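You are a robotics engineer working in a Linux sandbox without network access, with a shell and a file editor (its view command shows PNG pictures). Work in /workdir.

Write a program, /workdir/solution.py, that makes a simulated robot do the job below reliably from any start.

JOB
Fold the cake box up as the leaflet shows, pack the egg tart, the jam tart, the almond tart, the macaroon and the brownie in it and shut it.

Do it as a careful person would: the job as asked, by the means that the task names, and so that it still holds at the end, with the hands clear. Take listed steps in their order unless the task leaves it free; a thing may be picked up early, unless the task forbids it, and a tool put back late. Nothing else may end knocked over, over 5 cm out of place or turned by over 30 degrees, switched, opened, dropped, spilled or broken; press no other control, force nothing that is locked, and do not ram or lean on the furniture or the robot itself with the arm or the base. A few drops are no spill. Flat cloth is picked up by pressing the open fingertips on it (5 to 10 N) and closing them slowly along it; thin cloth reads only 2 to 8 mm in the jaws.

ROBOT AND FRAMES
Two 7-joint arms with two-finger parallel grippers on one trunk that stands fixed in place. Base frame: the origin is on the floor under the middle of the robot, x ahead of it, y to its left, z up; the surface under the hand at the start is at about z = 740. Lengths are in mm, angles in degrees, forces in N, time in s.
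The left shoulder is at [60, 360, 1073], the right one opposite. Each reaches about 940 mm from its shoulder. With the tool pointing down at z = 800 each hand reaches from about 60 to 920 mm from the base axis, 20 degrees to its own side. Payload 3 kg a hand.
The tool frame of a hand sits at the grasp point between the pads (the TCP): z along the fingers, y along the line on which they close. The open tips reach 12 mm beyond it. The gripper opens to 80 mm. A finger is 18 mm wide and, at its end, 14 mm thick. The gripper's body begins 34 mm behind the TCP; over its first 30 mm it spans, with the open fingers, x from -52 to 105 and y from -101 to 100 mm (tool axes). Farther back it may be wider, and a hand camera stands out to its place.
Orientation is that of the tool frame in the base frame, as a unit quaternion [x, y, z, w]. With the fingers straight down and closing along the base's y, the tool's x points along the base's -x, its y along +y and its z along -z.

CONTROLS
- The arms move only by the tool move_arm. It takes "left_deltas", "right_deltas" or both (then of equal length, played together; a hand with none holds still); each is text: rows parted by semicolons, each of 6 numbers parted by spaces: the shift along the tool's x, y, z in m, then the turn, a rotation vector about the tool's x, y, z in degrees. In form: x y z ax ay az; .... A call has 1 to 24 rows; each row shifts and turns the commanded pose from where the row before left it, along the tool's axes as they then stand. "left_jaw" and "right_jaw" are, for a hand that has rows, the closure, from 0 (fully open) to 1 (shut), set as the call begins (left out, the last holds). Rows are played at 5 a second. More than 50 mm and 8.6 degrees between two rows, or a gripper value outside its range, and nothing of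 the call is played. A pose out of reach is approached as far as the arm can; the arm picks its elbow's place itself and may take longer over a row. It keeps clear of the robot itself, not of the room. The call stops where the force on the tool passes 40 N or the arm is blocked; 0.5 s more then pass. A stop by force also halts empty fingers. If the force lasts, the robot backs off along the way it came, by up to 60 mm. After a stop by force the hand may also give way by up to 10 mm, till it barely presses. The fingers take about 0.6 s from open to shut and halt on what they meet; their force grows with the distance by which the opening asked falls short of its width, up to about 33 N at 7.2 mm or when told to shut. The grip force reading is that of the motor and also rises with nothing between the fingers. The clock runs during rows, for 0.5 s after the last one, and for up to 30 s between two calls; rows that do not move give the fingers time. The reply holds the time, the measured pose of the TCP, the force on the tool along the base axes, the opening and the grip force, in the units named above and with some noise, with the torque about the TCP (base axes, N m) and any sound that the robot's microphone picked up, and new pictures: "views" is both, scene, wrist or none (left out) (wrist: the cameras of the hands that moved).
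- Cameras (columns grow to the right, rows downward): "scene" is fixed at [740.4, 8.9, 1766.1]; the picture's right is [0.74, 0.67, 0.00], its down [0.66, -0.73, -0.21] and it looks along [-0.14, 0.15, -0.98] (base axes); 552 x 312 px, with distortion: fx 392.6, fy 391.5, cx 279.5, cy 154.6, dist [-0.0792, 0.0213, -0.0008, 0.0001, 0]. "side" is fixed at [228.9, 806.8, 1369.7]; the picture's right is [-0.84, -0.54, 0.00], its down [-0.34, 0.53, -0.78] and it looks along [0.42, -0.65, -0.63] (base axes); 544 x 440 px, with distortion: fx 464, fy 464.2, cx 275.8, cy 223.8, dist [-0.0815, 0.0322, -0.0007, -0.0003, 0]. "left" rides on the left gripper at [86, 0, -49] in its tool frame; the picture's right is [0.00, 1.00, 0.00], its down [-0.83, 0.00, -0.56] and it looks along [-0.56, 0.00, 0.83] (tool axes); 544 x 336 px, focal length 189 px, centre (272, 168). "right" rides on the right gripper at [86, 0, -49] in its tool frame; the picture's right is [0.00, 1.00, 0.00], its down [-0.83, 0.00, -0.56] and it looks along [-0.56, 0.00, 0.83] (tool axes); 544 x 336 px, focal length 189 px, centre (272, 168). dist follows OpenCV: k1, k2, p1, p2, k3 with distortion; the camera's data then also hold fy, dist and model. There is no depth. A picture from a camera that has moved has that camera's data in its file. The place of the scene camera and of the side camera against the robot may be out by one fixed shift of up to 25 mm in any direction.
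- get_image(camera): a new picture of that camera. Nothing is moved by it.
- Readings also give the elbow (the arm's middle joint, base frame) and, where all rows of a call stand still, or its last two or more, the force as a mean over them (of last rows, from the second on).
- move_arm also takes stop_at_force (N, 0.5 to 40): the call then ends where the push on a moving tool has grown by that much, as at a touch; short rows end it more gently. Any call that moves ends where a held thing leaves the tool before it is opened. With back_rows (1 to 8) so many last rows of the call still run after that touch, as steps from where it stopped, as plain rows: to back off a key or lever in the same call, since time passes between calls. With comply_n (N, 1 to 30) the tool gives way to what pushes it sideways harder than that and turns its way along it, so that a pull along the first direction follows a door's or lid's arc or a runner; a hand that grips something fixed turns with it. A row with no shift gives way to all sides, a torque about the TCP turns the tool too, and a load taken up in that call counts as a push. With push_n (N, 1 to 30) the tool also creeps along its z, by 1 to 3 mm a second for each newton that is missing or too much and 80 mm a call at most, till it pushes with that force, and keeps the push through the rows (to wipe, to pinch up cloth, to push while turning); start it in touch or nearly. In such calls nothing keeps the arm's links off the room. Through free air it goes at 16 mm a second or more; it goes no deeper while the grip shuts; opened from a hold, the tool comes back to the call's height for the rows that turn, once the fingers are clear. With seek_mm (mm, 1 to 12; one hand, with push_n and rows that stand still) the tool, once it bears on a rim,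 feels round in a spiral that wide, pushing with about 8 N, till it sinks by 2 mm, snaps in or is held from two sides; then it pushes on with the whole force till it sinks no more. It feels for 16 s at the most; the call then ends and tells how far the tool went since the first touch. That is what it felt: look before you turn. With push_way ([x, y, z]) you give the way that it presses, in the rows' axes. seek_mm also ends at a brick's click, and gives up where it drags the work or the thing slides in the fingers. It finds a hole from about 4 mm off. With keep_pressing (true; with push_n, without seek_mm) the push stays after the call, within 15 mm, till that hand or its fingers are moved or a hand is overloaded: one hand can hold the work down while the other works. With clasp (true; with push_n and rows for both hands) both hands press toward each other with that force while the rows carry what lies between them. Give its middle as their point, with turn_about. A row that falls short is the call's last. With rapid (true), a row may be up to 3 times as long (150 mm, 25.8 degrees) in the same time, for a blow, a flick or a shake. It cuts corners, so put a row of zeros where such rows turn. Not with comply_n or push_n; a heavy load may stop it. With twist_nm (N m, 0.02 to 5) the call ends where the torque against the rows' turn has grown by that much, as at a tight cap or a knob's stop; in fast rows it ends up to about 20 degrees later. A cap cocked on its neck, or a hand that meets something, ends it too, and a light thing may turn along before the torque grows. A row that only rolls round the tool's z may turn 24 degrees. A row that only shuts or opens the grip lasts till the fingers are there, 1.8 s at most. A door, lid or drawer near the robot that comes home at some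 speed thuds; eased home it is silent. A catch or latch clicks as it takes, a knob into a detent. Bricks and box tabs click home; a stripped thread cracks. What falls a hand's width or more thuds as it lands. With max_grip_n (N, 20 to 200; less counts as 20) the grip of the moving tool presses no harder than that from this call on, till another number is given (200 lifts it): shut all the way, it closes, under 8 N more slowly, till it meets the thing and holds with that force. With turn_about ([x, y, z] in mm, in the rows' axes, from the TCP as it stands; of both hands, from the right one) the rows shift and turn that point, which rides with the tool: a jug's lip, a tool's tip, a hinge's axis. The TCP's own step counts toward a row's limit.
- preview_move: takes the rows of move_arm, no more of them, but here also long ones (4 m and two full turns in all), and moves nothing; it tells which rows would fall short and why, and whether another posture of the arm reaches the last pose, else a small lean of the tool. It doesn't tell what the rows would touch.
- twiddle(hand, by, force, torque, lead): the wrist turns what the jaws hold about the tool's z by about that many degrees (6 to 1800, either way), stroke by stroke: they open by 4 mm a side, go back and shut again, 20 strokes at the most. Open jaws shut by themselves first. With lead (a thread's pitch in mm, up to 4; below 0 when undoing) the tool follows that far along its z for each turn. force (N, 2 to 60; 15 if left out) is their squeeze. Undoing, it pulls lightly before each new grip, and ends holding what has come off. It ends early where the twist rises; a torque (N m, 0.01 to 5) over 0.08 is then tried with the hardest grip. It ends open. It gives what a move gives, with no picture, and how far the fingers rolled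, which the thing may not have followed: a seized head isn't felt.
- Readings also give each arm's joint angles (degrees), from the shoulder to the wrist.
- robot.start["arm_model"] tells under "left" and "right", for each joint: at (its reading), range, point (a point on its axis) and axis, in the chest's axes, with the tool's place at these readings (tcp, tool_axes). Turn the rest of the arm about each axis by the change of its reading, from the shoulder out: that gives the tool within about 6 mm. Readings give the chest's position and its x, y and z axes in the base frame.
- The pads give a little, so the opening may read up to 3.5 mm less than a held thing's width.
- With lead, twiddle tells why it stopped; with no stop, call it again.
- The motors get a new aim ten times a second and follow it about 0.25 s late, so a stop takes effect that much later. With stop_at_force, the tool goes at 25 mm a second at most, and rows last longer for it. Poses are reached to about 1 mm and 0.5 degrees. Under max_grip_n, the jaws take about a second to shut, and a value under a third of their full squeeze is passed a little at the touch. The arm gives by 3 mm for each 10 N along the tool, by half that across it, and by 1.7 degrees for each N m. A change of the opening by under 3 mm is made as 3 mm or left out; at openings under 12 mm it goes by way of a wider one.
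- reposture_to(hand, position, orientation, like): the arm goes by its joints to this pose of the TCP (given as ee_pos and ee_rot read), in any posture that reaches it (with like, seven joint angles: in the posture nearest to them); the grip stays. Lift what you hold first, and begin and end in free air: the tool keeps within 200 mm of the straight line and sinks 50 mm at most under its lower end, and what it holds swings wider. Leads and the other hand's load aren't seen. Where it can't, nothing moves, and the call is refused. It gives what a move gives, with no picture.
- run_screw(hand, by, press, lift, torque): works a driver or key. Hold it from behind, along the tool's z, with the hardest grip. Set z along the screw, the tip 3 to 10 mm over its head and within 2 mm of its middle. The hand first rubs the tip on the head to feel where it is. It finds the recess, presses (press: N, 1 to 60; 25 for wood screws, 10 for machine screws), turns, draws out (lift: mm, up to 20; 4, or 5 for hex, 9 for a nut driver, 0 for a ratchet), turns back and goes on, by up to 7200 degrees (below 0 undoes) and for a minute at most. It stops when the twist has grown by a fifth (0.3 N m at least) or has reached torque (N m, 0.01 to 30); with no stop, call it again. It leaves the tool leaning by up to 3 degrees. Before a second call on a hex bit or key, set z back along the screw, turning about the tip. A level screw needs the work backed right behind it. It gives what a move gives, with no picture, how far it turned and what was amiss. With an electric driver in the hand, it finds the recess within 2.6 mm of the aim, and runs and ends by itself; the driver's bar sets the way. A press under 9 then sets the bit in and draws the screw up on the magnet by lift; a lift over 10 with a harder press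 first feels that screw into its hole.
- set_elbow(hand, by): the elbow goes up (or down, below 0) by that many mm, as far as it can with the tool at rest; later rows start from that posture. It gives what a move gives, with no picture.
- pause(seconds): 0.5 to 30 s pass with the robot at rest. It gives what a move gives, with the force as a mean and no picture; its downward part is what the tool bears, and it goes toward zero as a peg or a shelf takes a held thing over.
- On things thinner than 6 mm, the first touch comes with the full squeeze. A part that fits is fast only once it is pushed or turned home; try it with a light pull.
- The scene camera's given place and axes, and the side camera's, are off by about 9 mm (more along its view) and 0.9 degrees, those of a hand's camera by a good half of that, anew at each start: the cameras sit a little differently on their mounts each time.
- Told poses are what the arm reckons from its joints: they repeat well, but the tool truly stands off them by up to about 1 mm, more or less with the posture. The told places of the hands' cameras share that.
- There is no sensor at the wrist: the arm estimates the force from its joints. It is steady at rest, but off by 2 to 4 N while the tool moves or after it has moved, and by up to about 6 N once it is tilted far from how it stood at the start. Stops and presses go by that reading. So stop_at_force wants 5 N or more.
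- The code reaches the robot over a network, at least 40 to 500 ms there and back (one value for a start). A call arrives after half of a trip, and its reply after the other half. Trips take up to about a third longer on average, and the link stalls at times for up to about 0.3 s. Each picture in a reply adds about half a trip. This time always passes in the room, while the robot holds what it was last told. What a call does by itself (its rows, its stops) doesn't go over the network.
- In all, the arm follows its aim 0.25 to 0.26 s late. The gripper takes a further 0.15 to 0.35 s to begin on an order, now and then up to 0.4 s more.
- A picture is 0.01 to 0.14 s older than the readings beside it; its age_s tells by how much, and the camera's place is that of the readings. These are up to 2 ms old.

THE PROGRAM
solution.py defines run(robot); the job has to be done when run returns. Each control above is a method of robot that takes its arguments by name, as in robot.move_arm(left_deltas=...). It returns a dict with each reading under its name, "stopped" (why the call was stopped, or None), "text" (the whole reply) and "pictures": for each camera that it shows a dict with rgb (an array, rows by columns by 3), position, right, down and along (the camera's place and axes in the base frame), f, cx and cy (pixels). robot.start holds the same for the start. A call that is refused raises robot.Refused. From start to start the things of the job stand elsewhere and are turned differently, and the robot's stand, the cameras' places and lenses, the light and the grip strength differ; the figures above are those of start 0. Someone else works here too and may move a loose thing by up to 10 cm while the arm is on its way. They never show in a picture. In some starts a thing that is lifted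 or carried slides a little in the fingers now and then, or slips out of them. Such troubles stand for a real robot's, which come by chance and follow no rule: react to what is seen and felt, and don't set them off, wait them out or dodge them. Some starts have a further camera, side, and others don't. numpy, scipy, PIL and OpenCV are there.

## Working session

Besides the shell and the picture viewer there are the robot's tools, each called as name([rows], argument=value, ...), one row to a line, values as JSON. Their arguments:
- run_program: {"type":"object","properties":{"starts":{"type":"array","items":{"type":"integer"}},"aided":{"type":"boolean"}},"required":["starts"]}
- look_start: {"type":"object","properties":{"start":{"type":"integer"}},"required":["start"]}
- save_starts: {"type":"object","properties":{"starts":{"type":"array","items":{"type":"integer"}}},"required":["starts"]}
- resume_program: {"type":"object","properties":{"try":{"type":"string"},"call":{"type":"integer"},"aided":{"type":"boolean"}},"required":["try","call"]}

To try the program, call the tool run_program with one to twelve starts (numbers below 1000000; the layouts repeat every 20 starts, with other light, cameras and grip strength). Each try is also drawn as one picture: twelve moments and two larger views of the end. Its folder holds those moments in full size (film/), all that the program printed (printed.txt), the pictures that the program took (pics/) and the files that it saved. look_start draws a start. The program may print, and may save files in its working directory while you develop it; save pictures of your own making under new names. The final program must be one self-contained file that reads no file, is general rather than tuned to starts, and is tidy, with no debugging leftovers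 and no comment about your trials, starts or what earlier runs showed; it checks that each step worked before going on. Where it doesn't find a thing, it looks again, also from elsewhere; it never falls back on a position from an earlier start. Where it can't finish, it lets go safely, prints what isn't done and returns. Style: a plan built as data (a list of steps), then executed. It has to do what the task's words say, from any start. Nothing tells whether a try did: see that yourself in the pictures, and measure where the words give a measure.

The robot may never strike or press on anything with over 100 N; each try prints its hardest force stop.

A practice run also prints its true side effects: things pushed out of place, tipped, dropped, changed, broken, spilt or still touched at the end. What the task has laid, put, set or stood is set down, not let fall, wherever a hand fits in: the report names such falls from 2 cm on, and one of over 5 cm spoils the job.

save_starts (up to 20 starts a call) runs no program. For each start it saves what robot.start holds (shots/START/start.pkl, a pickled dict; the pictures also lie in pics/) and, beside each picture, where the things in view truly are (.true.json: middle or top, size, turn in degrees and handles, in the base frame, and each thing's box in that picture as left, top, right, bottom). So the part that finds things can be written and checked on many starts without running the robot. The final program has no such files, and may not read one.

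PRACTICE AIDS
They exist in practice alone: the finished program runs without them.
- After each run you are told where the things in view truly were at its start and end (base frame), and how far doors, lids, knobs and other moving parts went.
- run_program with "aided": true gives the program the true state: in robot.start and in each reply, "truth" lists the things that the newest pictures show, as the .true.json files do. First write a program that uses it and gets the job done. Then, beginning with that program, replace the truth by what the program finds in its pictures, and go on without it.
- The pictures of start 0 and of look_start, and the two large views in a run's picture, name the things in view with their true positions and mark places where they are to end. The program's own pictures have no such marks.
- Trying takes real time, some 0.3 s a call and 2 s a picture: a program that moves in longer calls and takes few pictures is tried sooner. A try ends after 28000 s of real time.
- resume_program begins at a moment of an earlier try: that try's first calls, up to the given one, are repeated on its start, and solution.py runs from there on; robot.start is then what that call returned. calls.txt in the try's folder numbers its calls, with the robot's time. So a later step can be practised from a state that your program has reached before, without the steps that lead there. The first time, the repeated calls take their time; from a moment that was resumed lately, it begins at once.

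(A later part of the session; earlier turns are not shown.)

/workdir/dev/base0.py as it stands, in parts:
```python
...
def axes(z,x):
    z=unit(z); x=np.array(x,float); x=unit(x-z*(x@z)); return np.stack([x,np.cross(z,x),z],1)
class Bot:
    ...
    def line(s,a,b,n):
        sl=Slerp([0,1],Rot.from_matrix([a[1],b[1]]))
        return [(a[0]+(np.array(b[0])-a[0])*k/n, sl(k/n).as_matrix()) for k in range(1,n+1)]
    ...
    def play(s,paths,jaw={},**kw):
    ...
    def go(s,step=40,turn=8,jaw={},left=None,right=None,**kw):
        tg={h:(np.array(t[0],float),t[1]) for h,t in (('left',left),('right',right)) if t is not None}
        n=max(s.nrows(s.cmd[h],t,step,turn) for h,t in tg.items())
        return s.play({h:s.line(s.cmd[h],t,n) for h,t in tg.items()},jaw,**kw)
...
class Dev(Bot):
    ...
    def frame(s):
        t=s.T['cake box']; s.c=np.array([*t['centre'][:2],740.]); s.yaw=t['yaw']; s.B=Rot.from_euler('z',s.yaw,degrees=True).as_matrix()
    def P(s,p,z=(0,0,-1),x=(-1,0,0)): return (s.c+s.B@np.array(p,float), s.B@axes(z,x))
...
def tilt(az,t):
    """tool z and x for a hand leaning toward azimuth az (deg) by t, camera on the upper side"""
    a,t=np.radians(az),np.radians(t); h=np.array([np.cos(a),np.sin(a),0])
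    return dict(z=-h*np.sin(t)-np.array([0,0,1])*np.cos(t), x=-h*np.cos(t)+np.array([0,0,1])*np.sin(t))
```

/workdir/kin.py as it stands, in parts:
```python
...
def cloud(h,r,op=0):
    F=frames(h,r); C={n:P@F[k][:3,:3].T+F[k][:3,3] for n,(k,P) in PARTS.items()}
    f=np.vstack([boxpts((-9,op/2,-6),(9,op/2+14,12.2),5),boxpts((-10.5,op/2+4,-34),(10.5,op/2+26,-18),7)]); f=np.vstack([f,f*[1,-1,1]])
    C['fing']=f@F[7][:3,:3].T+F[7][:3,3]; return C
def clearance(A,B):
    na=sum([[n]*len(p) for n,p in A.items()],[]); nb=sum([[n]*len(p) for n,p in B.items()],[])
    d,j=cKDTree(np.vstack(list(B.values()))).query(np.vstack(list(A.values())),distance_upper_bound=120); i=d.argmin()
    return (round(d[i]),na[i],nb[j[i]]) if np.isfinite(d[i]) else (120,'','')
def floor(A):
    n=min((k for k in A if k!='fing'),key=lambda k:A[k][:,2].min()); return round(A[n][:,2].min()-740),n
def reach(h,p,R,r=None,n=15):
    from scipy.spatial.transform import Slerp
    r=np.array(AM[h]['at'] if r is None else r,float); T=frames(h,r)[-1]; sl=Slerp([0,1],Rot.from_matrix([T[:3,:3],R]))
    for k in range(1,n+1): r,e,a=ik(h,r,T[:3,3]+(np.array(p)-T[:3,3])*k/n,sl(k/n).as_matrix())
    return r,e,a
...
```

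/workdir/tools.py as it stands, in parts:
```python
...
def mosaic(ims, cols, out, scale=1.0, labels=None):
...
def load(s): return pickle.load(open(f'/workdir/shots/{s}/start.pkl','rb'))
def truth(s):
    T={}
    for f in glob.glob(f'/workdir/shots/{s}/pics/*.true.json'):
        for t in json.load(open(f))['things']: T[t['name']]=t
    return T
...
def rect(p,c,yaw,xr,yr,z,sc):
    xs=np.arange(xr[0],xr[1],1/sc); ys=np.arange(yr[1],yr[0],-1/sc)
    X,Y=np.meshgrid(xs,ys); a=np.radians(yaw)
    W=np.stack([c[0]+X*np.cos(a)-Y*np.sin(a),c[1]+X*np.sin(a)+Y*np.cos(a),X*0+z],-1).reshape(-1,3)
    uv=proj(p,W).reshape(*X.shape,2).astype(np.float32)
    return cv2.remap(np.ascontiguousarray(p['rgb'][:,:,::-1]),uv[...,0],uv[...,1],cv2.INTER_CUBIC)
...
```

```bash
cd /workdir
cat > dev/e12.py <<'E'
def run(robot):
    b=Dev(robot); b.frame()
    Z=np.array([0,0,1.])
    hg,u,cam=np.array((-86.5,0,1.5)),np.array((1.,0,0)),(0,1,0)
    def rad(th): t=np.radians(th); return -np.cos(t)*u+np.sin(t)*Z
    def Pn(th,r=36,off=0,y=0): return b.P(hg+(0,y,0)+r*rad(th)+off*rad(th+90),z=-rad(th),x=cam)
    J=lambda w:{'left':float(np.clip(1-w/80,0,1))}
    def st(t,c=('side',)): b.st(t+f" w{b.last['left_opening']:.0f} g{b.last['left_grasp_force']:.0f}",c)
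    b.go(left=b.P((0,65,60),x=cam),jaw=J(0)); b.go(left=b.P((0,65,18),x=cam)); b.go(left=b.P((0,65,10),x=cam),step=2)
    b.go(left=b.P((-88,65+35,10),x=cam),step=8); b.go(left=b.P((-88,100,60),x=cam)); st('drag'); b.frame()
    T=45
    # upper finger tip stays near the flap at r=20 while jaws close
    def F(w,back=0):
        tip=hg+(-22,0,3)+back*rad(T); return b.P(tip+12.2*rad(T)-w/2*rad(T+90),z=-rad(T),x=cam)
    b.go(left=F(50,90),jaw=J(50)); b.go(left=F(50,30),step=10); b.go(left=F(50,0),step=5); st('in')
    for w in (30,22,15,8):
        b.go(left=F(w),jaw=J(w),step=3); st('close')
    b.go(left=Pn(T,34),jaw=J(0),step=3); b.last=robot.pause(seconds=0.6); st('pinch',('side','left'))
    t0=T
    for th in (70,90,110,120):
        b.play({'left':[Pn(t,34) for t in np.linspace(t0,th,int((th-t0)/4)+2)[1:]]}); t0=th; st(f'th{th}')
    b.play({'left':[Pn(t,34) for t in np.linspace(t0,62,12)[1:]]})
    b.go(left=Pn(62,34),jaw=J(30)); b.go(left=Pn(62,90),step=15); st('rel')
E
cat dev/base0.py dev/e12.py > solution.py
```

```text
(no output)
```

run_program(starts=[10], aided=true)

```text
start 10: the program ran to its end; ended at 49 s after 34 calls; force stops 0; side effects: none; picture: runs/021_start10/film.png
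truly, at the start (base frame, mm): cake box middle [660.0, 58.0, 741.0], turned 0.0 degrees; egg tart middle [615.0, -188.0, 761.0], turned -90.0 degrees; cake box inside top [660.0, 60.0, 743.0], turned 0.0 degrees; jam tart middle [615.0, -272.0, 761.0], turned -86.0 degrees; almond tart middle [700.0, -188.0, 761.0], turned -82.0 degrees; macaroon middle [700.0, -272.0, 762.0], turned -78.0 degrees; brownie middle [785.0, -230.0, 761.0], turned -74.0 degrees; brown pastry board middle [700.0, -230.0, 745.0], turned -90.0 degrees; cake box back wall middle [661.0, 174.0, 741.0], turned to -0.0 degrees (shut 90.0, open 0.0); cake box left back ear middle [551.0, 175.0, 741.0], turned to 0.0 degrees (shut 90.0, open 0.0); cake box lid middle [662.0, 285.0, 741.0], turned to 0.0 degrees (shut 90.0, open 0.0); cake box right back ear middle [772.0, 173.0, 741.0], turned to 0.0 degrees (shut 90.0, open 0.0); cake box left lid wing middle [561.0, 289.0, 741.0], turned to 0.0 degrees (shut 90.0, open 0.0); red napkin middle [668.0, -627.0, 768.0], its own corners [[647.0, -597.0, 741.0], [666.0, -751.0, 741.0], [764.0, -563.0, 767.0], [682.0, -478.0, 749.0]], 21% lying open; cake box left side middle [550.0, 59.0, 741.0], turned to 0.0 degrees (shut 90.0, open 0.0); cake box right lid wing middle [763.0, 287.0, 741.0], turned to 0.0 degrees (shut 90.0, open 0.0)
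truly, at the end (base frame, mm): cake box middle [595.0, 91.0, 742.0], turned -1.0 degrees; egg tart middle [615.0, -188.0, 761.0], turned -90.0 degrees; cake box inside top [595.0, 92.0, 743.0], turned -1.0 degrees; jam tart middle [615.0, -272.0, 761.0], turned -86.0 degrees; almond tart middle [700.0, -188.0, 761.0], turned -82.0 degrees; macaroon middle [700.0, -272.0, 762.0], turned -78.0 degrees; brownie middle [785.0, -230.0, 761.0], turned -74.0 degrees; cake box left side middle [492.0, 92.0, 759.0], turned to 47.0 degrees (shut 90.0, open 0.0); cake box left back ear middle [494.0, 207.0, 759.0], turned to 0.0 degrees (shut 90.0, open 0.0); cake box left front ear middle [491.0, -26.0, 759.0], turned to -0.0 degrees (shut 90.0, open 0.0); cake box back wall middle [597.0, 206.0, 741.0], turned to -0.0 degrees (shut 90.0, open 0.0); cake box front wall middle [594.0, -25.0, 742.0], turned to 0.0 degrees (shut 90.0, open 0.0); cake box wall top middle [594.0, -53.0, 742.0], turned to -0.0 degrees (shut 90.0, open 0.0); cake box inner wall middle [594.0, -80.0, 742.0], turned to -0.0 degrees (shut 90.0, open 0.0); cake box left lid wing middle [497.0, 321.0, 742.0], turned to 0.0 degrees (shut 90.0, open 0.0); cake box right side middle [706.0, 89.0, 742.0], turned to 1.1 degrees (shut 90.0, open 0.0)
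truly, parts that move: cake box back wall turns from 90 (shut) to 0 (open) degrees: -0 at the start, -0 to 0.3 on the way, -0 at the end; cake box left back ear turns from 90 (shut) to 0 (open) degrees: 0 at the start, 0 to 0 on the way, 0 at the end; cake box lid turns from 90 (shut) to 0 (open) degrees: 0 at the start, 0 to 0 on the way, 0 at the end; cake box right back ear turns from 90 (shut) to 0 (open) degrees: 0 at the start, 0 to 0 on the way, 0 at the end; cake box left lid wing turns from 90 (shut) to 0 (open) degrees: 0 at the start, 0 to 0 on the way, 0 at the end; cake box left side turns from 90 (shut) to 0 (open) degrees: 0 at the start, 0 to 91.9 on the way, 47 at the end; cake box right lid wing turns from 90 (shut) to 0 (open) degrees: 0 at the start, 0 to 0 on the way, 0 at the end; cake box right side turns from 90 (shut) to 0 (open) degrees: 0 at the start, 0 to 1.1 on the way, 1.1 at the end
drag w0 g32 | [578.0, 90.0, 742.0] -1.0 0  |  e[ 0.1 -0.1 -0.3][0.  0.2 0.2] l[-87.9  99.9  59.7] F[ 1.  -1.2 -0.5]
NOTE left hand out of reach, approached as far as the arm can: row 3 (row 3: joint 6 at its end (1 is at the shoulder); short by 5.0 mm and 0.0 degrees) [109.4, 66.5, -52.9, 152.1, -4.1, -32.6, -3.1] [-2.8, -9.4, 0.8, 143.0, 0.2, 46.4, -2.2]
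in w50 g0 | [578.0, 90.0, 742.0] -1.0 0  |  e[0. 0. 0.][0. 0. 0.] l[-148.1    0.2   10.5] F[-0.4 -2.4  1.4]
NOTE left hand out of reach, approached as far as the arm can: row 5 (row 5: joint 6 at its end (1 is at the shoulder); short by 4.0 mm and 1.0 degrees) [103.8, 62.9, -48.1, 150.8, 5.0, -33.0, -14.9] [-2.8, -9.4, 0.8, 143.1, 0.2, 46.4, -2.2]
close w31 g0 | [578.0, 90.0, 742.0] -1.0 0  |  e[0. 0. 0.][0. 0. 0.] l[-138.5    1.2    8.7] F[ 0.3 -3.   2.2]
close w22 g1 | [579.0, 90.0, 742.0] -1.0 0  |  e[0.1 0.9 1.9][ 0.3 -0.1  0.4] l[-124.8    0.9    7.2] F[-1.3 -2.7  0.6]
close w14 g5 | [584.0, 90.0, 741.0] -1.0 0 LS=4 |  e[-0.3  0.4  0.5][ 0.3 -0.3  0.6] l[-122.7    0.4    8.3] F[ 0.1 -3.6  2.2]
close w10 g21 | [587.0, 90.0, 741.0] -1.0 0 LS=10 |  e[-0.2 -0.1  2.2][-0.  -0.8  0.4] l[-120.1   -0.1   12.5] F[-3.8 -2.5 11.4]
pinch w7 g25 | [596.0, 91.0, 743.0] -1.0 1 LS=23 RS=1 |  e[ 0.3 -0.  -0.1][-0.  -0.1  0.4] l[-110.2   -0.    25.4] F[-1.5 -3.4  1.6]
th70 w8 g28 | [599.0, 90.0, 741.0] -1.0 0 LS=45 RS=1 |  e[ 1.4 -0.4  2.4][-0.  -0.5  0.1] l[-96.7  -0.4  35.8] F[-0.2 -1.9  2.3]
th90 w8 g30 | [600.0, 89.0, 741.0] -1.0 0 LS=62 RS=1 |  e[ 2.2 -0.8  8. ][ 0. -1.  0.] l[-84.3  -0.8  43.5] F[-4.1  0.2 17.2]
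th110 w8 g30 | [600.0, 89.0, 741.0] -1.0 0 LS=81 RS=1 |  e[ 5.9 -0.6 14. ][-0.1 -1.4 -0.1] l[-69.   -0.6  47.4] F[-1.9  1.2 33.1]
th120 w8 g29 | [600.0, 89.0, 741.0] -1.0 0 LS=92 RS=1 |  e[ 9.1 -1.  16.4][-0.2 -1.2  0.1] l[-60.4  -1.   47.3] F[ 4.2  0.4 38.3]
rel w30 g0 | [595.0, 91.0, 742.0] -1.0 0 LS=47 RS=1 |  e[ 1.5  0.3 -0.3][-0.  -0.1  0.2] l[-127.2    0.3   80.7] F[ 0.3 -1.4  0.5]
```

```bash
cd /workdir
cat > tmp/k.py <<'E'
import sys; sys.path.insert(0,'/workdir')
from kin import *
exec(open('dev/base0.py').read())
c=np.array([595,91,740.])
def P(p,z=(0,0,-1),x=(-1,0,0)): return c+p,axes(z,x)
def t(tag,L,R,op=(0,0),rl=None):
    a,e,_=reach('left',*L,r=rl); b,e2,_=reach('right',*R); A=cloud('left',a,op[0]);B=cloud('right',b,op[1])
    print(tag,round(e),round(e2),clearance(A,B),floor(A),floor(B),a,b)
for hp in ((40,-30),(40,-10),(20,-30)):
  for az,tl in ((-90,45),(-70,45)):
    for lx,lz in ((-130,30),(-55,20)):
        t((hp,az,lx),P((lx,40,lz)),P((*hp,17),**tilt(az,tl)))
E
python3 tmp/k.py; tail -3 runs/021_start10/calls.txt
```

```text
((40, -30), -90, -130) 0 0 (36, 'hand', 'hand') (62, 'cam') (26, 'hand') [ 24.   23.9   4.2 141.9  -6.9  14.4  34.5] [12.9 54.8 23.3 93.8 59.3 25.4 60.6]
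((40, -30), -90, -55) 0 0 (2, 'hand', 'hand') (52, 'cam') (26, 'hand') [ 21.5  31.5   3.3 128.6  -5.1  20.1  29.1] [12.9 54.8 23.3 93.8 59.3 25.4 60.6]
((40, -30), -70, -130) 0 0 (54, 'hand', 'hand') (62, 'cam') (26, 'hand') [ 24.   23.9   4.2 141.9  -6.9  14.4  34.5] [14.1 57.9 18.6 85.  44.2 44.4 59.9]
((40, -30), -70, -55) 0 0 (6, 'hand', 'hand') (52, 'cam') (26, 'hand') [ 21.5  31.5   3.3 128.6  -5.1  20.1  29.1] [14.1 57.9 18.6 85.  44.2 44.4 59.9]
((40, -10), -90, -130) 0 0 (36, 'hand', 'hand') (62, 'cam') (26, 'hand') [ 24.   23.9   4.2 141.9  -6.9  14.4  34.5] [14.7 56.3 23.4 91.4 58.  24.7 63. ]
((40, -10), -90, -55) 0 0 (2, 'hand', 'hand') (52, 'cam') (26, 'hand') [ 21.5  31.5   3.3 128.6  -5.1  20.1  29.1] [14.7 56.3 23.4 91.4 58.  24.7 63. ]
((40, -10), -70, -130) 0 0 (50, 'hand', 'hand') (62, 'cam') (26, 'hand') [ 24.   23.9   4.2 141.9  -6.9  14.4  34.5] [15.7 59.5 18.9 82.3 43.4 44.1 61.9]
((40, -10), -70, -55) 0 0 (1, 'hand', 'hand') (52, 'cam') (26, 'hand') [ 21.5  31.5   3.3 128.6  -5.1  20.1  29.1] [15.7 59.5 18.9 82.3 43.4 44.1 61.9]
((20, -30), -90, -130) 0 0 (16, 'hand', 'hand') (62, 'cam') (26, 'hand') [ 24.   23.9   4.2 141.9  -6.9  14.4  34.5] [12.2 53.1 24.9 97.7 62.4 23.3 57.5]
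((20, -30), -90, -55) 0 0 (3, 'hand', 'hand') (52, 'cam') (26, 'hand') [ 21.5  31.5   3.3 128.6  -5.1  20.1  29.1] [12.2 53.1 24.9 97.7 62.4 23.3 57.5]
((20, -30), -70, -130) 0 0 (37, 'hand', 'hand') (62, 'cam') (26, 'hand') [ 24.   23.9   4.2 141.9  -6.9  14.4  34.5] [13.8 55.5 19.5 90.  46.1 42.  57.9]
((20, -30), -70, -55) 0 0 (4, 'hand', 'hand') (52, 'cam') (26, 'hand') [ 21.5  31.5   3.3 128.6  -5.1  20.1  29.1] [13.8 55.5 19.5 90.  46.1 42.  57.9]
32 46.2 s move_arm
33 48.6 s move_arm
34 48.9 s get_image
```

```bash
cd /workdir; cat > tmp/k.py <<'E'
import sys; sys.path.insert(0,'/workdir')
from kin import *
exec(open('dev/base0.py').read())
def P(p,z=(0,0,-1),x=(-1,0,0)): return c+p,axes(z,x)
def t(tag,L,R,op=(0,0),rl=None):
    a,e,_=reach('left',*L,r=rl); b,e2,_=reach('right',*R); A=cloud('left',a,op[0]);B=cloud('right',b,op[1])
    print(tag,round(e),round(e2),clearance(A,B),floor(A),floor(B),a,b)
def lean(az,t,x=(-1,0,0)): return dict(z=tilt(az,t)['z'],x=x)
for c in (np.array([595,91,740.]),np.array([480,250,740.])):
  for az,tl in ((180,0),(180,15),(-110,20)):
    for lx,rx,lz in ((143,-130,30),(143,-55,20),(80,-80,50)):
        t((az,tl,lx,rx),P((lx,0,13)),P((rx,0,lz),**lean(az,tl)))
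E
python3 tmp/k.py
```

```text
(180, 0, 143, -130) 0 0 (27, 'l5', 'l6') (45, 'cam') (62, 'cam') [19.6 57.7  2.7 77.2 -3.2 45.2 23.3] [ 37.   38.5  10.7 112.7 -13.4  29.9  57. ]
(180, 0, 143, -55) 0 0 (8, 'l6', 'l6') (45, 'cam') (52, 'cam') [19.6 57.7  2.7 77.2 -3.2 45.2 23.3] [ 34.5  46.2   9.2  99.3 -11.5  35.4  50.3]
(180, 0, 80, -80) 0 0 (1, 'l6', 'l7') (45, 'cam') (82, 'cam') [20.8 48.3  3.  95.7 -3.9 36.1 26. ] [ 34.3  40.2  10.8 105.2 -12.   35.7  52.4]
(180, 15, 143, -130) 0 0 (70, 'l5', 'l6') (45, 'cam') (34, 'cam') [19.6 57.7  2.7 77.2 -3.2 45.2 23.3] [ 48.8  36.8  -1.6 117.6 -33.9  18.3  79.3]
(180, 15, 143, -55) 0 0 (38, 'l5', 'l6') (45, 'cam') (24, 'cam') [19.6 57.7  2.7 77.2 -3.2 45.2 23.3] [ 44.5  43.8  -1.5 106.5 -26.7  20.8  67.8]
(180, 15, 80, -80) 0 0 (13, 'l6', 'l6') (45, 'cam') (54, 'cam') [20.8 48.3  3.  95.7 -3.9 36.1 26. ] [ 44.   37.8   0.6 111.8 -29.7  22.2  71.2]
(-110, 20, 143, -130) 0 0 (113, 'l6', 'l6') (45, 'cam') (27, 'hand') [19.6 57.7  2.7 77.2 -3.2 45.2 23.3] [ 33.6  38.   14.2 124.1   8.3   0.8  36.3]
(-110, 20, 143, -55) 0 0 (47, 'l6', 'l7') (45, 'cam') (17, 'hand') [19.6 57.7  2.7 77.2 -3.2 45.2 23.3] [ 29.3  44.6  13.8 111.7   6.6   7.5  32.4]
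(-110, 20, 80, -80) 0 0 (3, 'l6', 'l7') (45, 'cam') (47, 'hand') [20.8 48.3  3.  95.7 -3.9 36.1 26. ] [ 30.   38.5  14.4 117.6   7.    7.4  34.3]
(180, 0, 143, -130) 0 0 (59, 'l5', 'l6') (45, 'cam') (62, 'cam') [ 10.   36.6   1.  119.5  -1.4  23.9  12. ] [ 51.6  48.   14.4  95.  -17.   39.2  74.7]
(180, 0, 143, -55) 0 0 (13, 'l6', 'l6') (45, 'cam') (52, 'cam') [ 10.   36.6   1.  119.5  -1.4  23.9  12. ] [ 48.9  54.4  12.5  83.8 -14.9  43.4  67.1]
(180, 0, 80, -80) 0 0 (2, 'l5', 'l6') (45, 'cam') (82, 'cam') [ 11.1  30.7   1.1 132.2  -1.9  17.1  13.8] [ 48.8  49.1  14.3  89.2 -15.7  43.7  69.7]
(180, 15, 143, -130) 0 0 (110, 'l5', 'l6') (45, 'cam') (34, 'cam') [ 10.   36.6   1.  119.5  -1.4  23.9  12. ] [ 59.   46.    7.5  98.5 -35.2  34.   93.2]
(180, 15, 143, -55) 0 0 (59, 'l6', 'l6') (45, 'cam') (24, 'cam') [ 10.   36.6   1.  119.5  -1.4  23.9  12. ] [ 56.3  51.6   4.8  89.7 -30.2  34.6  83.5]
(180, 15, 80, -80) 0 0 (17, 'l6', 'l7') (45, 'cam') (54, 'cam') [ 11.1  30.7   1.1 132.2  -1.9  17.1  13.8] [ 55.7  46.5   7.6  94.3 -32.4  36.3  86.4]
(-110, 20, 143, -130) 0 0 (108, 'l6', 'l6') (45, 'cam') (27, 'hand') [ 10.   36.6   1.  119.5  -1.4  23.9  12. ] [ 59.   44.2   4.9 109.8  -5.8   6.4  68.7]
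(-110, 20, 143, -55) 0 0 (40, 'l6', 'l6') (45, 'cam') (17, 'hand') [ 10.   36.6   1.  119.5  -1.4  23.9  12. ] [ 51.6  49.9   7.4 100.2  -3.7  10.8  60.1]
(-110, 20, 80, -80) 0 0 (4, 'l6', 'l7') (45, 'cam') (47, 'hand') [ 11.1  30.7   1.1 132.2  -1.9  17.1  13.8] [ 52.7  44.4   7.7 105.3  -5.8  11.1  63.9]
```

```bash
cd /workdir; cat > dev/e11.py <<'E'
def run(robot):
    b=Dev(robot); b.frame()
    Z=np.array([0,0,1.])
    hg,u,cam=np.array((-86.5,0,0)),np.array((1.,0,0)),(0,1,0)
    def H(d,lam,w,z):
        l=np.radians(lam); a=np.sin(l)*u+np.cos(l)*Z; n=np.cos(l)*u-np.sin(l)*Z
        return b.P(hg+(d+(14 if lam>0 else 0))*u+z*Z-(w/2+(14 if lam>0 else 0))*n+12.2*a,z=-a,x=cam)
    J=lambda w:{'left':float(np.clip(1-w/80,0,1))}
    def st(t,c=('side',)): b.st(t+f" w{b.last['left_opening']:.0f} g{b.last['left_grasp_force']:.0f}",c)
    b.go(left=b.P((0,65,60),x=cam),jaw=J(0)); b.go(left=b.P((0,65,18),x=cam)); b.go(left=b.P((0,65,10),x=cam),step=2)
    b.go(left=b.P((-75,65+35,10),x=cam),step=8); b.go(left=b.P((-75,100,60),x=cam)); st('drag'); b.frame()
    d=32; beta=20; z=-8
    b.go(left=H(d-12,-beta,80,50),jaw=J(80)); b.go(left=H(d-12,-beta,80,8),step=10); b.go(left=H(d,-beta,80,5),step=10);  b.go(left=H(d-2,-beta,80,z),step=2); st('in')
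    def wof(th,lam):
        l=np.radians(lam); e=14 if lam>0 else 0; r=np.radians(th-lam); D=d+e
        hc=17.8 if th-lam<90 else 0
        return min((hc+D*np.sin(l))/np.tan(r)+1.5/np.sin(r),48*np.cos(r)-8 if th-lam<45 else 99)+D*np.cos(l)-e if th-lam>25 else 48*np.cos(r)-8+D*np.cos(l)-e
    for th,lam in ((0,-20),(15,-12),(30,-2),(45,6),(58,12),(70,16),(80,20),(90,23),(100,26),(110,28),(120,28),(132,28),(144,28),(154,28)):
        w=wof(th,lam)
        b.go(left=H(d-2,lam+1.5,w,z),jaw=J(w-1),step=2,turn=2); st(f'{th} l{lam:.0f}',('side','left') if th in(90,120,154) else ('side',))
    p,R=b.cmd['left']; b.go(left=(p+(0,0,12),R),step=3); st('eased'); b.go(left=(p+(-10,0,70),R),step=5,jaw=J(50)); st('up')
E
cat dev/base0.py dev/e11.py > solution.py
```

```text
(no output)
```

run_program(starts=[10], aided=true)

```text
start 10: the program ran to its end; ended at 53 s after 46 calls; force stops 0; side effects: none; picture: runs/022_start10/film.png
truly, at the start (base frame, mm): cake box middle [660.0, 58.0, 741.0], turned 0.0 degrees; egg tart middle [615.0, -188.0, 761.0], turned -90.0 degrees; cake box inside top [660.0, 60.0, 743.0], turned 0.0 degrees; jam tart middle [615.0, -272.0, 761.0], turned -86.0 degrees; almond tart middle [700.0, -188.0, 761.0], turned -82.0 degrees; macaroon middle [700.0, -272.0, 762.0], turned -78.0 degrees; brownie middle [785.0, -230.0, 761.0], turned -74.0 degrees; brown pastry board middle [700.0, -230.0, 745.0], turned -90.0 degrees; cake box back wall middle [661.0, 174.0, 741.0], turned to -0.0 degrees (shut 90.0, open 0.0); cake box left back ear middle [551.0, 175.0, 741.0], turned to 0.0 degrees (shut 90.0, open 0.0); cake box lid middle [662.0, 285.0, 741.0], turned to 0.0 degrees (shut 90.0, open 0.0); cake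 box right back ear middle [772.0, 173.0, 741.0], turned to 0.0 degrees (shut 90.0, open 0.0); cake box left lid wing middle [561.0, 289.0, 741.0], turned to 0.0 degrees (shut 90.0, open 0.0); red napkin middle [668.0, -627.0, 768.0], its own corners [[647.0, -597.0, 741.0], [666.0, -751.0, 741.0], [764.0, -563.0, 767.0], [682.0, -478.0, 749.0]], 21% lying open; cake box left side middle [550.0, 59.0, 741.0], turned to 0.0 degrees (shut 90.0, open 0.0); cake box right lid wing middle [763.0, 287.0, 741.0], turned to 0.0 degrees (shut 90.0, open 0.0)
truly, at the end (base frame, mm): cake box middle [606.0, 90.0, 742.0], turned 0.0 degrees; egg tart middle [615.0, -188.0, 761.0], turned -90.0 degrees; cake box inside top [606.0, 91.0, 743.0], turned 0.0 degrees; jam tart middle [615.0, -272.0, 761.0], turned -86.0 degrees; almond tart middle [700.0, -188.0, 761.0], turned -82.0 degrees; macaroon middle [700.0, -272.0, 762.0], turned -78.0 degrees; brownie middle [785.0, -230.0, 761.0], turned -74.0 degrees; cake box left side middle [517.0, 90.0, 765.0], turned to 82.9 degrees (shut 90.0, open 0.0); cake box left back ear middle [513.0, 205.0, 765.0], turned to -9.5 degrees (shut 90.0, open 0.0); cake box left front ear middle [512.0, -27.0, 765.0], turned to -9.4 degrees (shut 90.0, open 0.0); cake box back wall middle [607.0, 205.0, 742.0], turned to 0.0 degrees (shut 90.0, open 0.0); cake box front wall middle [606.0, -26.0, 742.0], turned to 0.0 degrees (shut 90.0, open 0.0); cake box wall top middle [606.0, -54.0, 742.0], turned to 0.0 degrees (shut 90.0, open 0.0); cake box inner wall middle [606.0, -81.0, 742.0], turned to -0.0 degrees (shut 90.0, open 0.0); cake box right side middle [717.0, 89.0, 742.0], turned to 0.0 degrees (shut 90.0, open 0.0); cake box right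 back ear middle [717.0, 204.0, 742.0], turned to 0.0 degrees (shut 90.0, open 0.0)
truly, parts that move: cake box back wall turns from 90 (shut) to 0 (open) degrees: -0 at the start, -0 to -0 on the way, 0 at the end; cake box left back ear turns from 90 (shut) to 0 (open) degrees: 0 at the start, -24.9 to 0.1 on the way, -9.5 at the end; cake box lid turns from 90 (shut) to 0 (open) degrees: 0 at the start, 0 to 0 on the way, -0 at the end; cake box right back ear turns from 90 (shut) to 0 (open) degrees: 0 at the start, 0 to 0 on the way, 0 at the end; cake box left lid wing turns from 90 (shut) to 0 (open) degrees: 0 at the start, 0 to 0 on the way, 0 at the end; cake box left side turns from 90 (shut) to 0 (open) degrees: 0 at the start, 0 to 145.3 on the way, 82.9 at the end; cake box right lid wing turns from 90 (shut) to 0 (open) degrees: 0 at the start, 0 to 0 on the way, 0 at the end; cake box right side turns from 90 (shut) to 0 (open) degrees: 0 at the start, 0 to 0 on the way, 0 at the end
drag w0 g32 | [591.0, 90.0, 742.0] -1.0 0  |  e[ 0.7 -0.4  0. ][-0.1  0.1  0.2] l[-74.3  99.6  60. ] F[-0.2 -1.2  0.4]
in w80 g0 | [591.0, 90.0, 741.0] -1.0 0  |  e[ 2.  -0.3  9.3][-0.3 -1.4  0.3] l[-96.3  -0.3  -0.9] F[-4.6  2.5 18.5]
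0 l-20 w66 g2 | [590.0, 89.0, 741.0] -1.0 0  |  e[ 1.  -0.9  9.3][-0.1 -1.8  0.3] l[-91.2  -0.9   2.2] F[-3.8  2.5 21.1]
15 l-12 w57 g6 | [591.0, 89.0, 741.0] -1.0 0 LS=21 |  e[ 0.7 -1.5  9.5][-0.2 -1.8  0.2] l[-85.8  -1.5   8.3] F[-6.7  1.3 20.3]
30 l-2 w61 g0 | [592.0, 89.0, 741.0] -1.0 0 LS=30 |  e[ 2.5 -1.3  9.4][-0.2 -2.   0.1] l[-84.9  -1.3  13.3] F[-3.   2.6 19.6]
45 l6 w61 g0 | [592.0, 89.0, 741.0] -1.0 0 LS=44 |  e[ 2.2 -1.4  7.9][-0.2 -2.3 -0. ] l[-82.9  -1.4  17.8] F[-2.1  1.2 15.5]
58 l12 w57 g0 | [592.0, 89.0, 741.0] -1.0 0 LS=58 |  e[ 2.7 -1.3  7.5][-0.2 -1.9 -0. ] l[-79.5  -1.3  21.6] F[-0.2  0.1 12.8]
70 l16 w53 g0 | [592.0, 89.0, 741.0] -1.0 0 LS=69 |  e[ 1.9 -1.2  7.3][-0.  -1.9 -0.2] l[-76.1  -1.2  23.3] F[-5.8 -0.1 16.9]
80 l20 w48 g0 | [592.0, 89.0, 741.0] -1.0 0 LS=80 |  e[ 1.9 -1.4  7.4][ 0.1 -2.  -0.3] l[-72.6  -1.4  25.1] F[-3.3  0.3 15.9]
90 l23 w44 g0 | [592.0, 89.0, 741.0] -1.0 0 LS=90 |  e[ 1.3 -1.2  7.6][-0.2 -1.4 -0.2] l[-69.4  -1.2  25.9] F[-4.6  0.4 17.6]
100 l26 w38 g0 | [592.0, 89.0, 741.0] -1.0 0 LS=100 |  e[ 1.4 -1.6  7.5][-0.2 -1.4 -0.3] l[-65.6  -1.6  26. ] F[-5.7  3.  20.9]
110 l28 w32 g0 | [592.0, 89.0, 741.0] -1.0 0 LS=110 |  e[ 1.2 -1.3  8. ][-0.2 -1.1 -0. ] l[-62.1  -1.3  25.8] F[-4.7  1.4 20.9]
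120 l28 w26 g0 | [592.0, 89.0, 741.0] -1.0 0 LS=119 |  e[ 1.2 -1.5  8.6][-0.2 -0.6 -0.1] l[-59.4  -1.5  24.8] F[-3.8  2.5 22.1]
132 l28 w21 g0 | [592.0, 89.0, 741.0] -1.0 0 LS=130 |  e[ 0.8 -1.3  8.8][-0.  -0.6 -0.1] l[-57.8  -1.3  23.9] F[-4.   1.7 21.2]
144 l28 w18 g7 | [592.0, 89.0, 741.0] -1.0 0 LS=139 LB=-8 LF=-8 |  e[ 0.  -1.6  9. ][ 0.1 -0.8 -0. ] l[-56.4  -1.6  22.9] F[-7.3  1.9 22.6]
154 l28 w14 g11 | [593.0, 88.0, 741.0] -1.0 0 LS=145 LB=-25 LF=-25 |  e[-0.7 -1.7  9.5][ 0.  -0.3 -0.3] l[-55.   -1.7  22.2] F[-10.1   3.7  26.4]
eased w12 g1 | [598.0, 89.0, 741.0] -1.0 0 LS=132 LB=-10 LF=-10 |  e[ 0.  -0.6  1.9][0.  0.2 0.1] l[-54.2  -0.6  26.6] F[-1.1 -0.6  3.7]
up w50 g0 | [606.0, 90.0, 742.0] 0.0 0 LS=83 LB=-10 LF=-9 |  e[0.  0.4 0. ][0.  0.2 0.1] l[-64.2   0.2  82.7] F[ 0.4  0.2 -2.2]
```

```bash
cd /workdir
cp dev/e11.py dev/hhook_ok.py
python3 - <<'E'
from tools import *
ims=[]
for s in range(20):
    d=load(s); T=truth(s); p=d['pictures']['scene']
    im=rect(p,(0,0),0,(250,1050),(-450,800),740,0.3)
    for x in (400,500): u=int((x-250)*.3); cv2.line(im,(u,0),(u,20),(255,0,0),1); cv2.line(im,(u,355),(u,375),(255,0,0),1)
    ims.append(im); b=T['cake box']; r=T.get('brown pastry board',{})
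    print(s,b['centre'][:2],b['yaw'],r.get('centre'),r.get('yaw'))
mosaic(ims,7,'tmp/a.png',1.0,list(range(20)))
E
```

```text
0 [657.0, 213.0] 13.0 None None
1 [657.0, 222.0] -12.0 [651.0, -76.0, 745.0] -96.0
2 [520.0, 210.0] -7.0 None None
3 [626.0, 154.0] 6.0 [600.0, -130.0, 745.0] -90.0
4 [695.0, 115.0] 24.0 [658.0, -177.0, 745.0] -97.0
5 [649.0, 260.0] -9.0 [650.0, -30.0, 745.0] -90.0
6 [656.0, 215.0] 21.0 [567.0, -97.0, 745.0] -98.0
7 [730.0, 172.0] -18.0 [695.0, -125.0, 745.0] -94.0
8 [580.0, 60.0] -18.0 [584.0, -229.0, 745.0] -91.0
9 [663.0, 216.0] -3.0 [697.0, -74.0, 745.0] -86.0
10 [660.0, 58.0] 0.0 [700.0, -230.0, 745.0] -90.0
11 [726.0, 272.0] -3.0 [700.0, -30.0, 745.0] -90.0
12 [612.0, 265.0] 15.0 [498.0, -60.0, 745.0] 92.0
13 [622.0, 159.0] 3.0 None None
14 [598.0, 71.0] 8.0 [685.0, -221.0, 745.0] 97.0
15 [637.0, 223.0] -2.0 None None
16 [696.0, 121.0] -14.0 [650.0, -180.0, 745.0] -90.0
17 [558.0, 112.0] -12.0 [590.0, -179.0, 745.0] -93.0
18 [716.0, 162.0] 7.0 [663.0, -171.0, 745.0] 94.0
19 [644.0, 59.0] 0.0 None None
```

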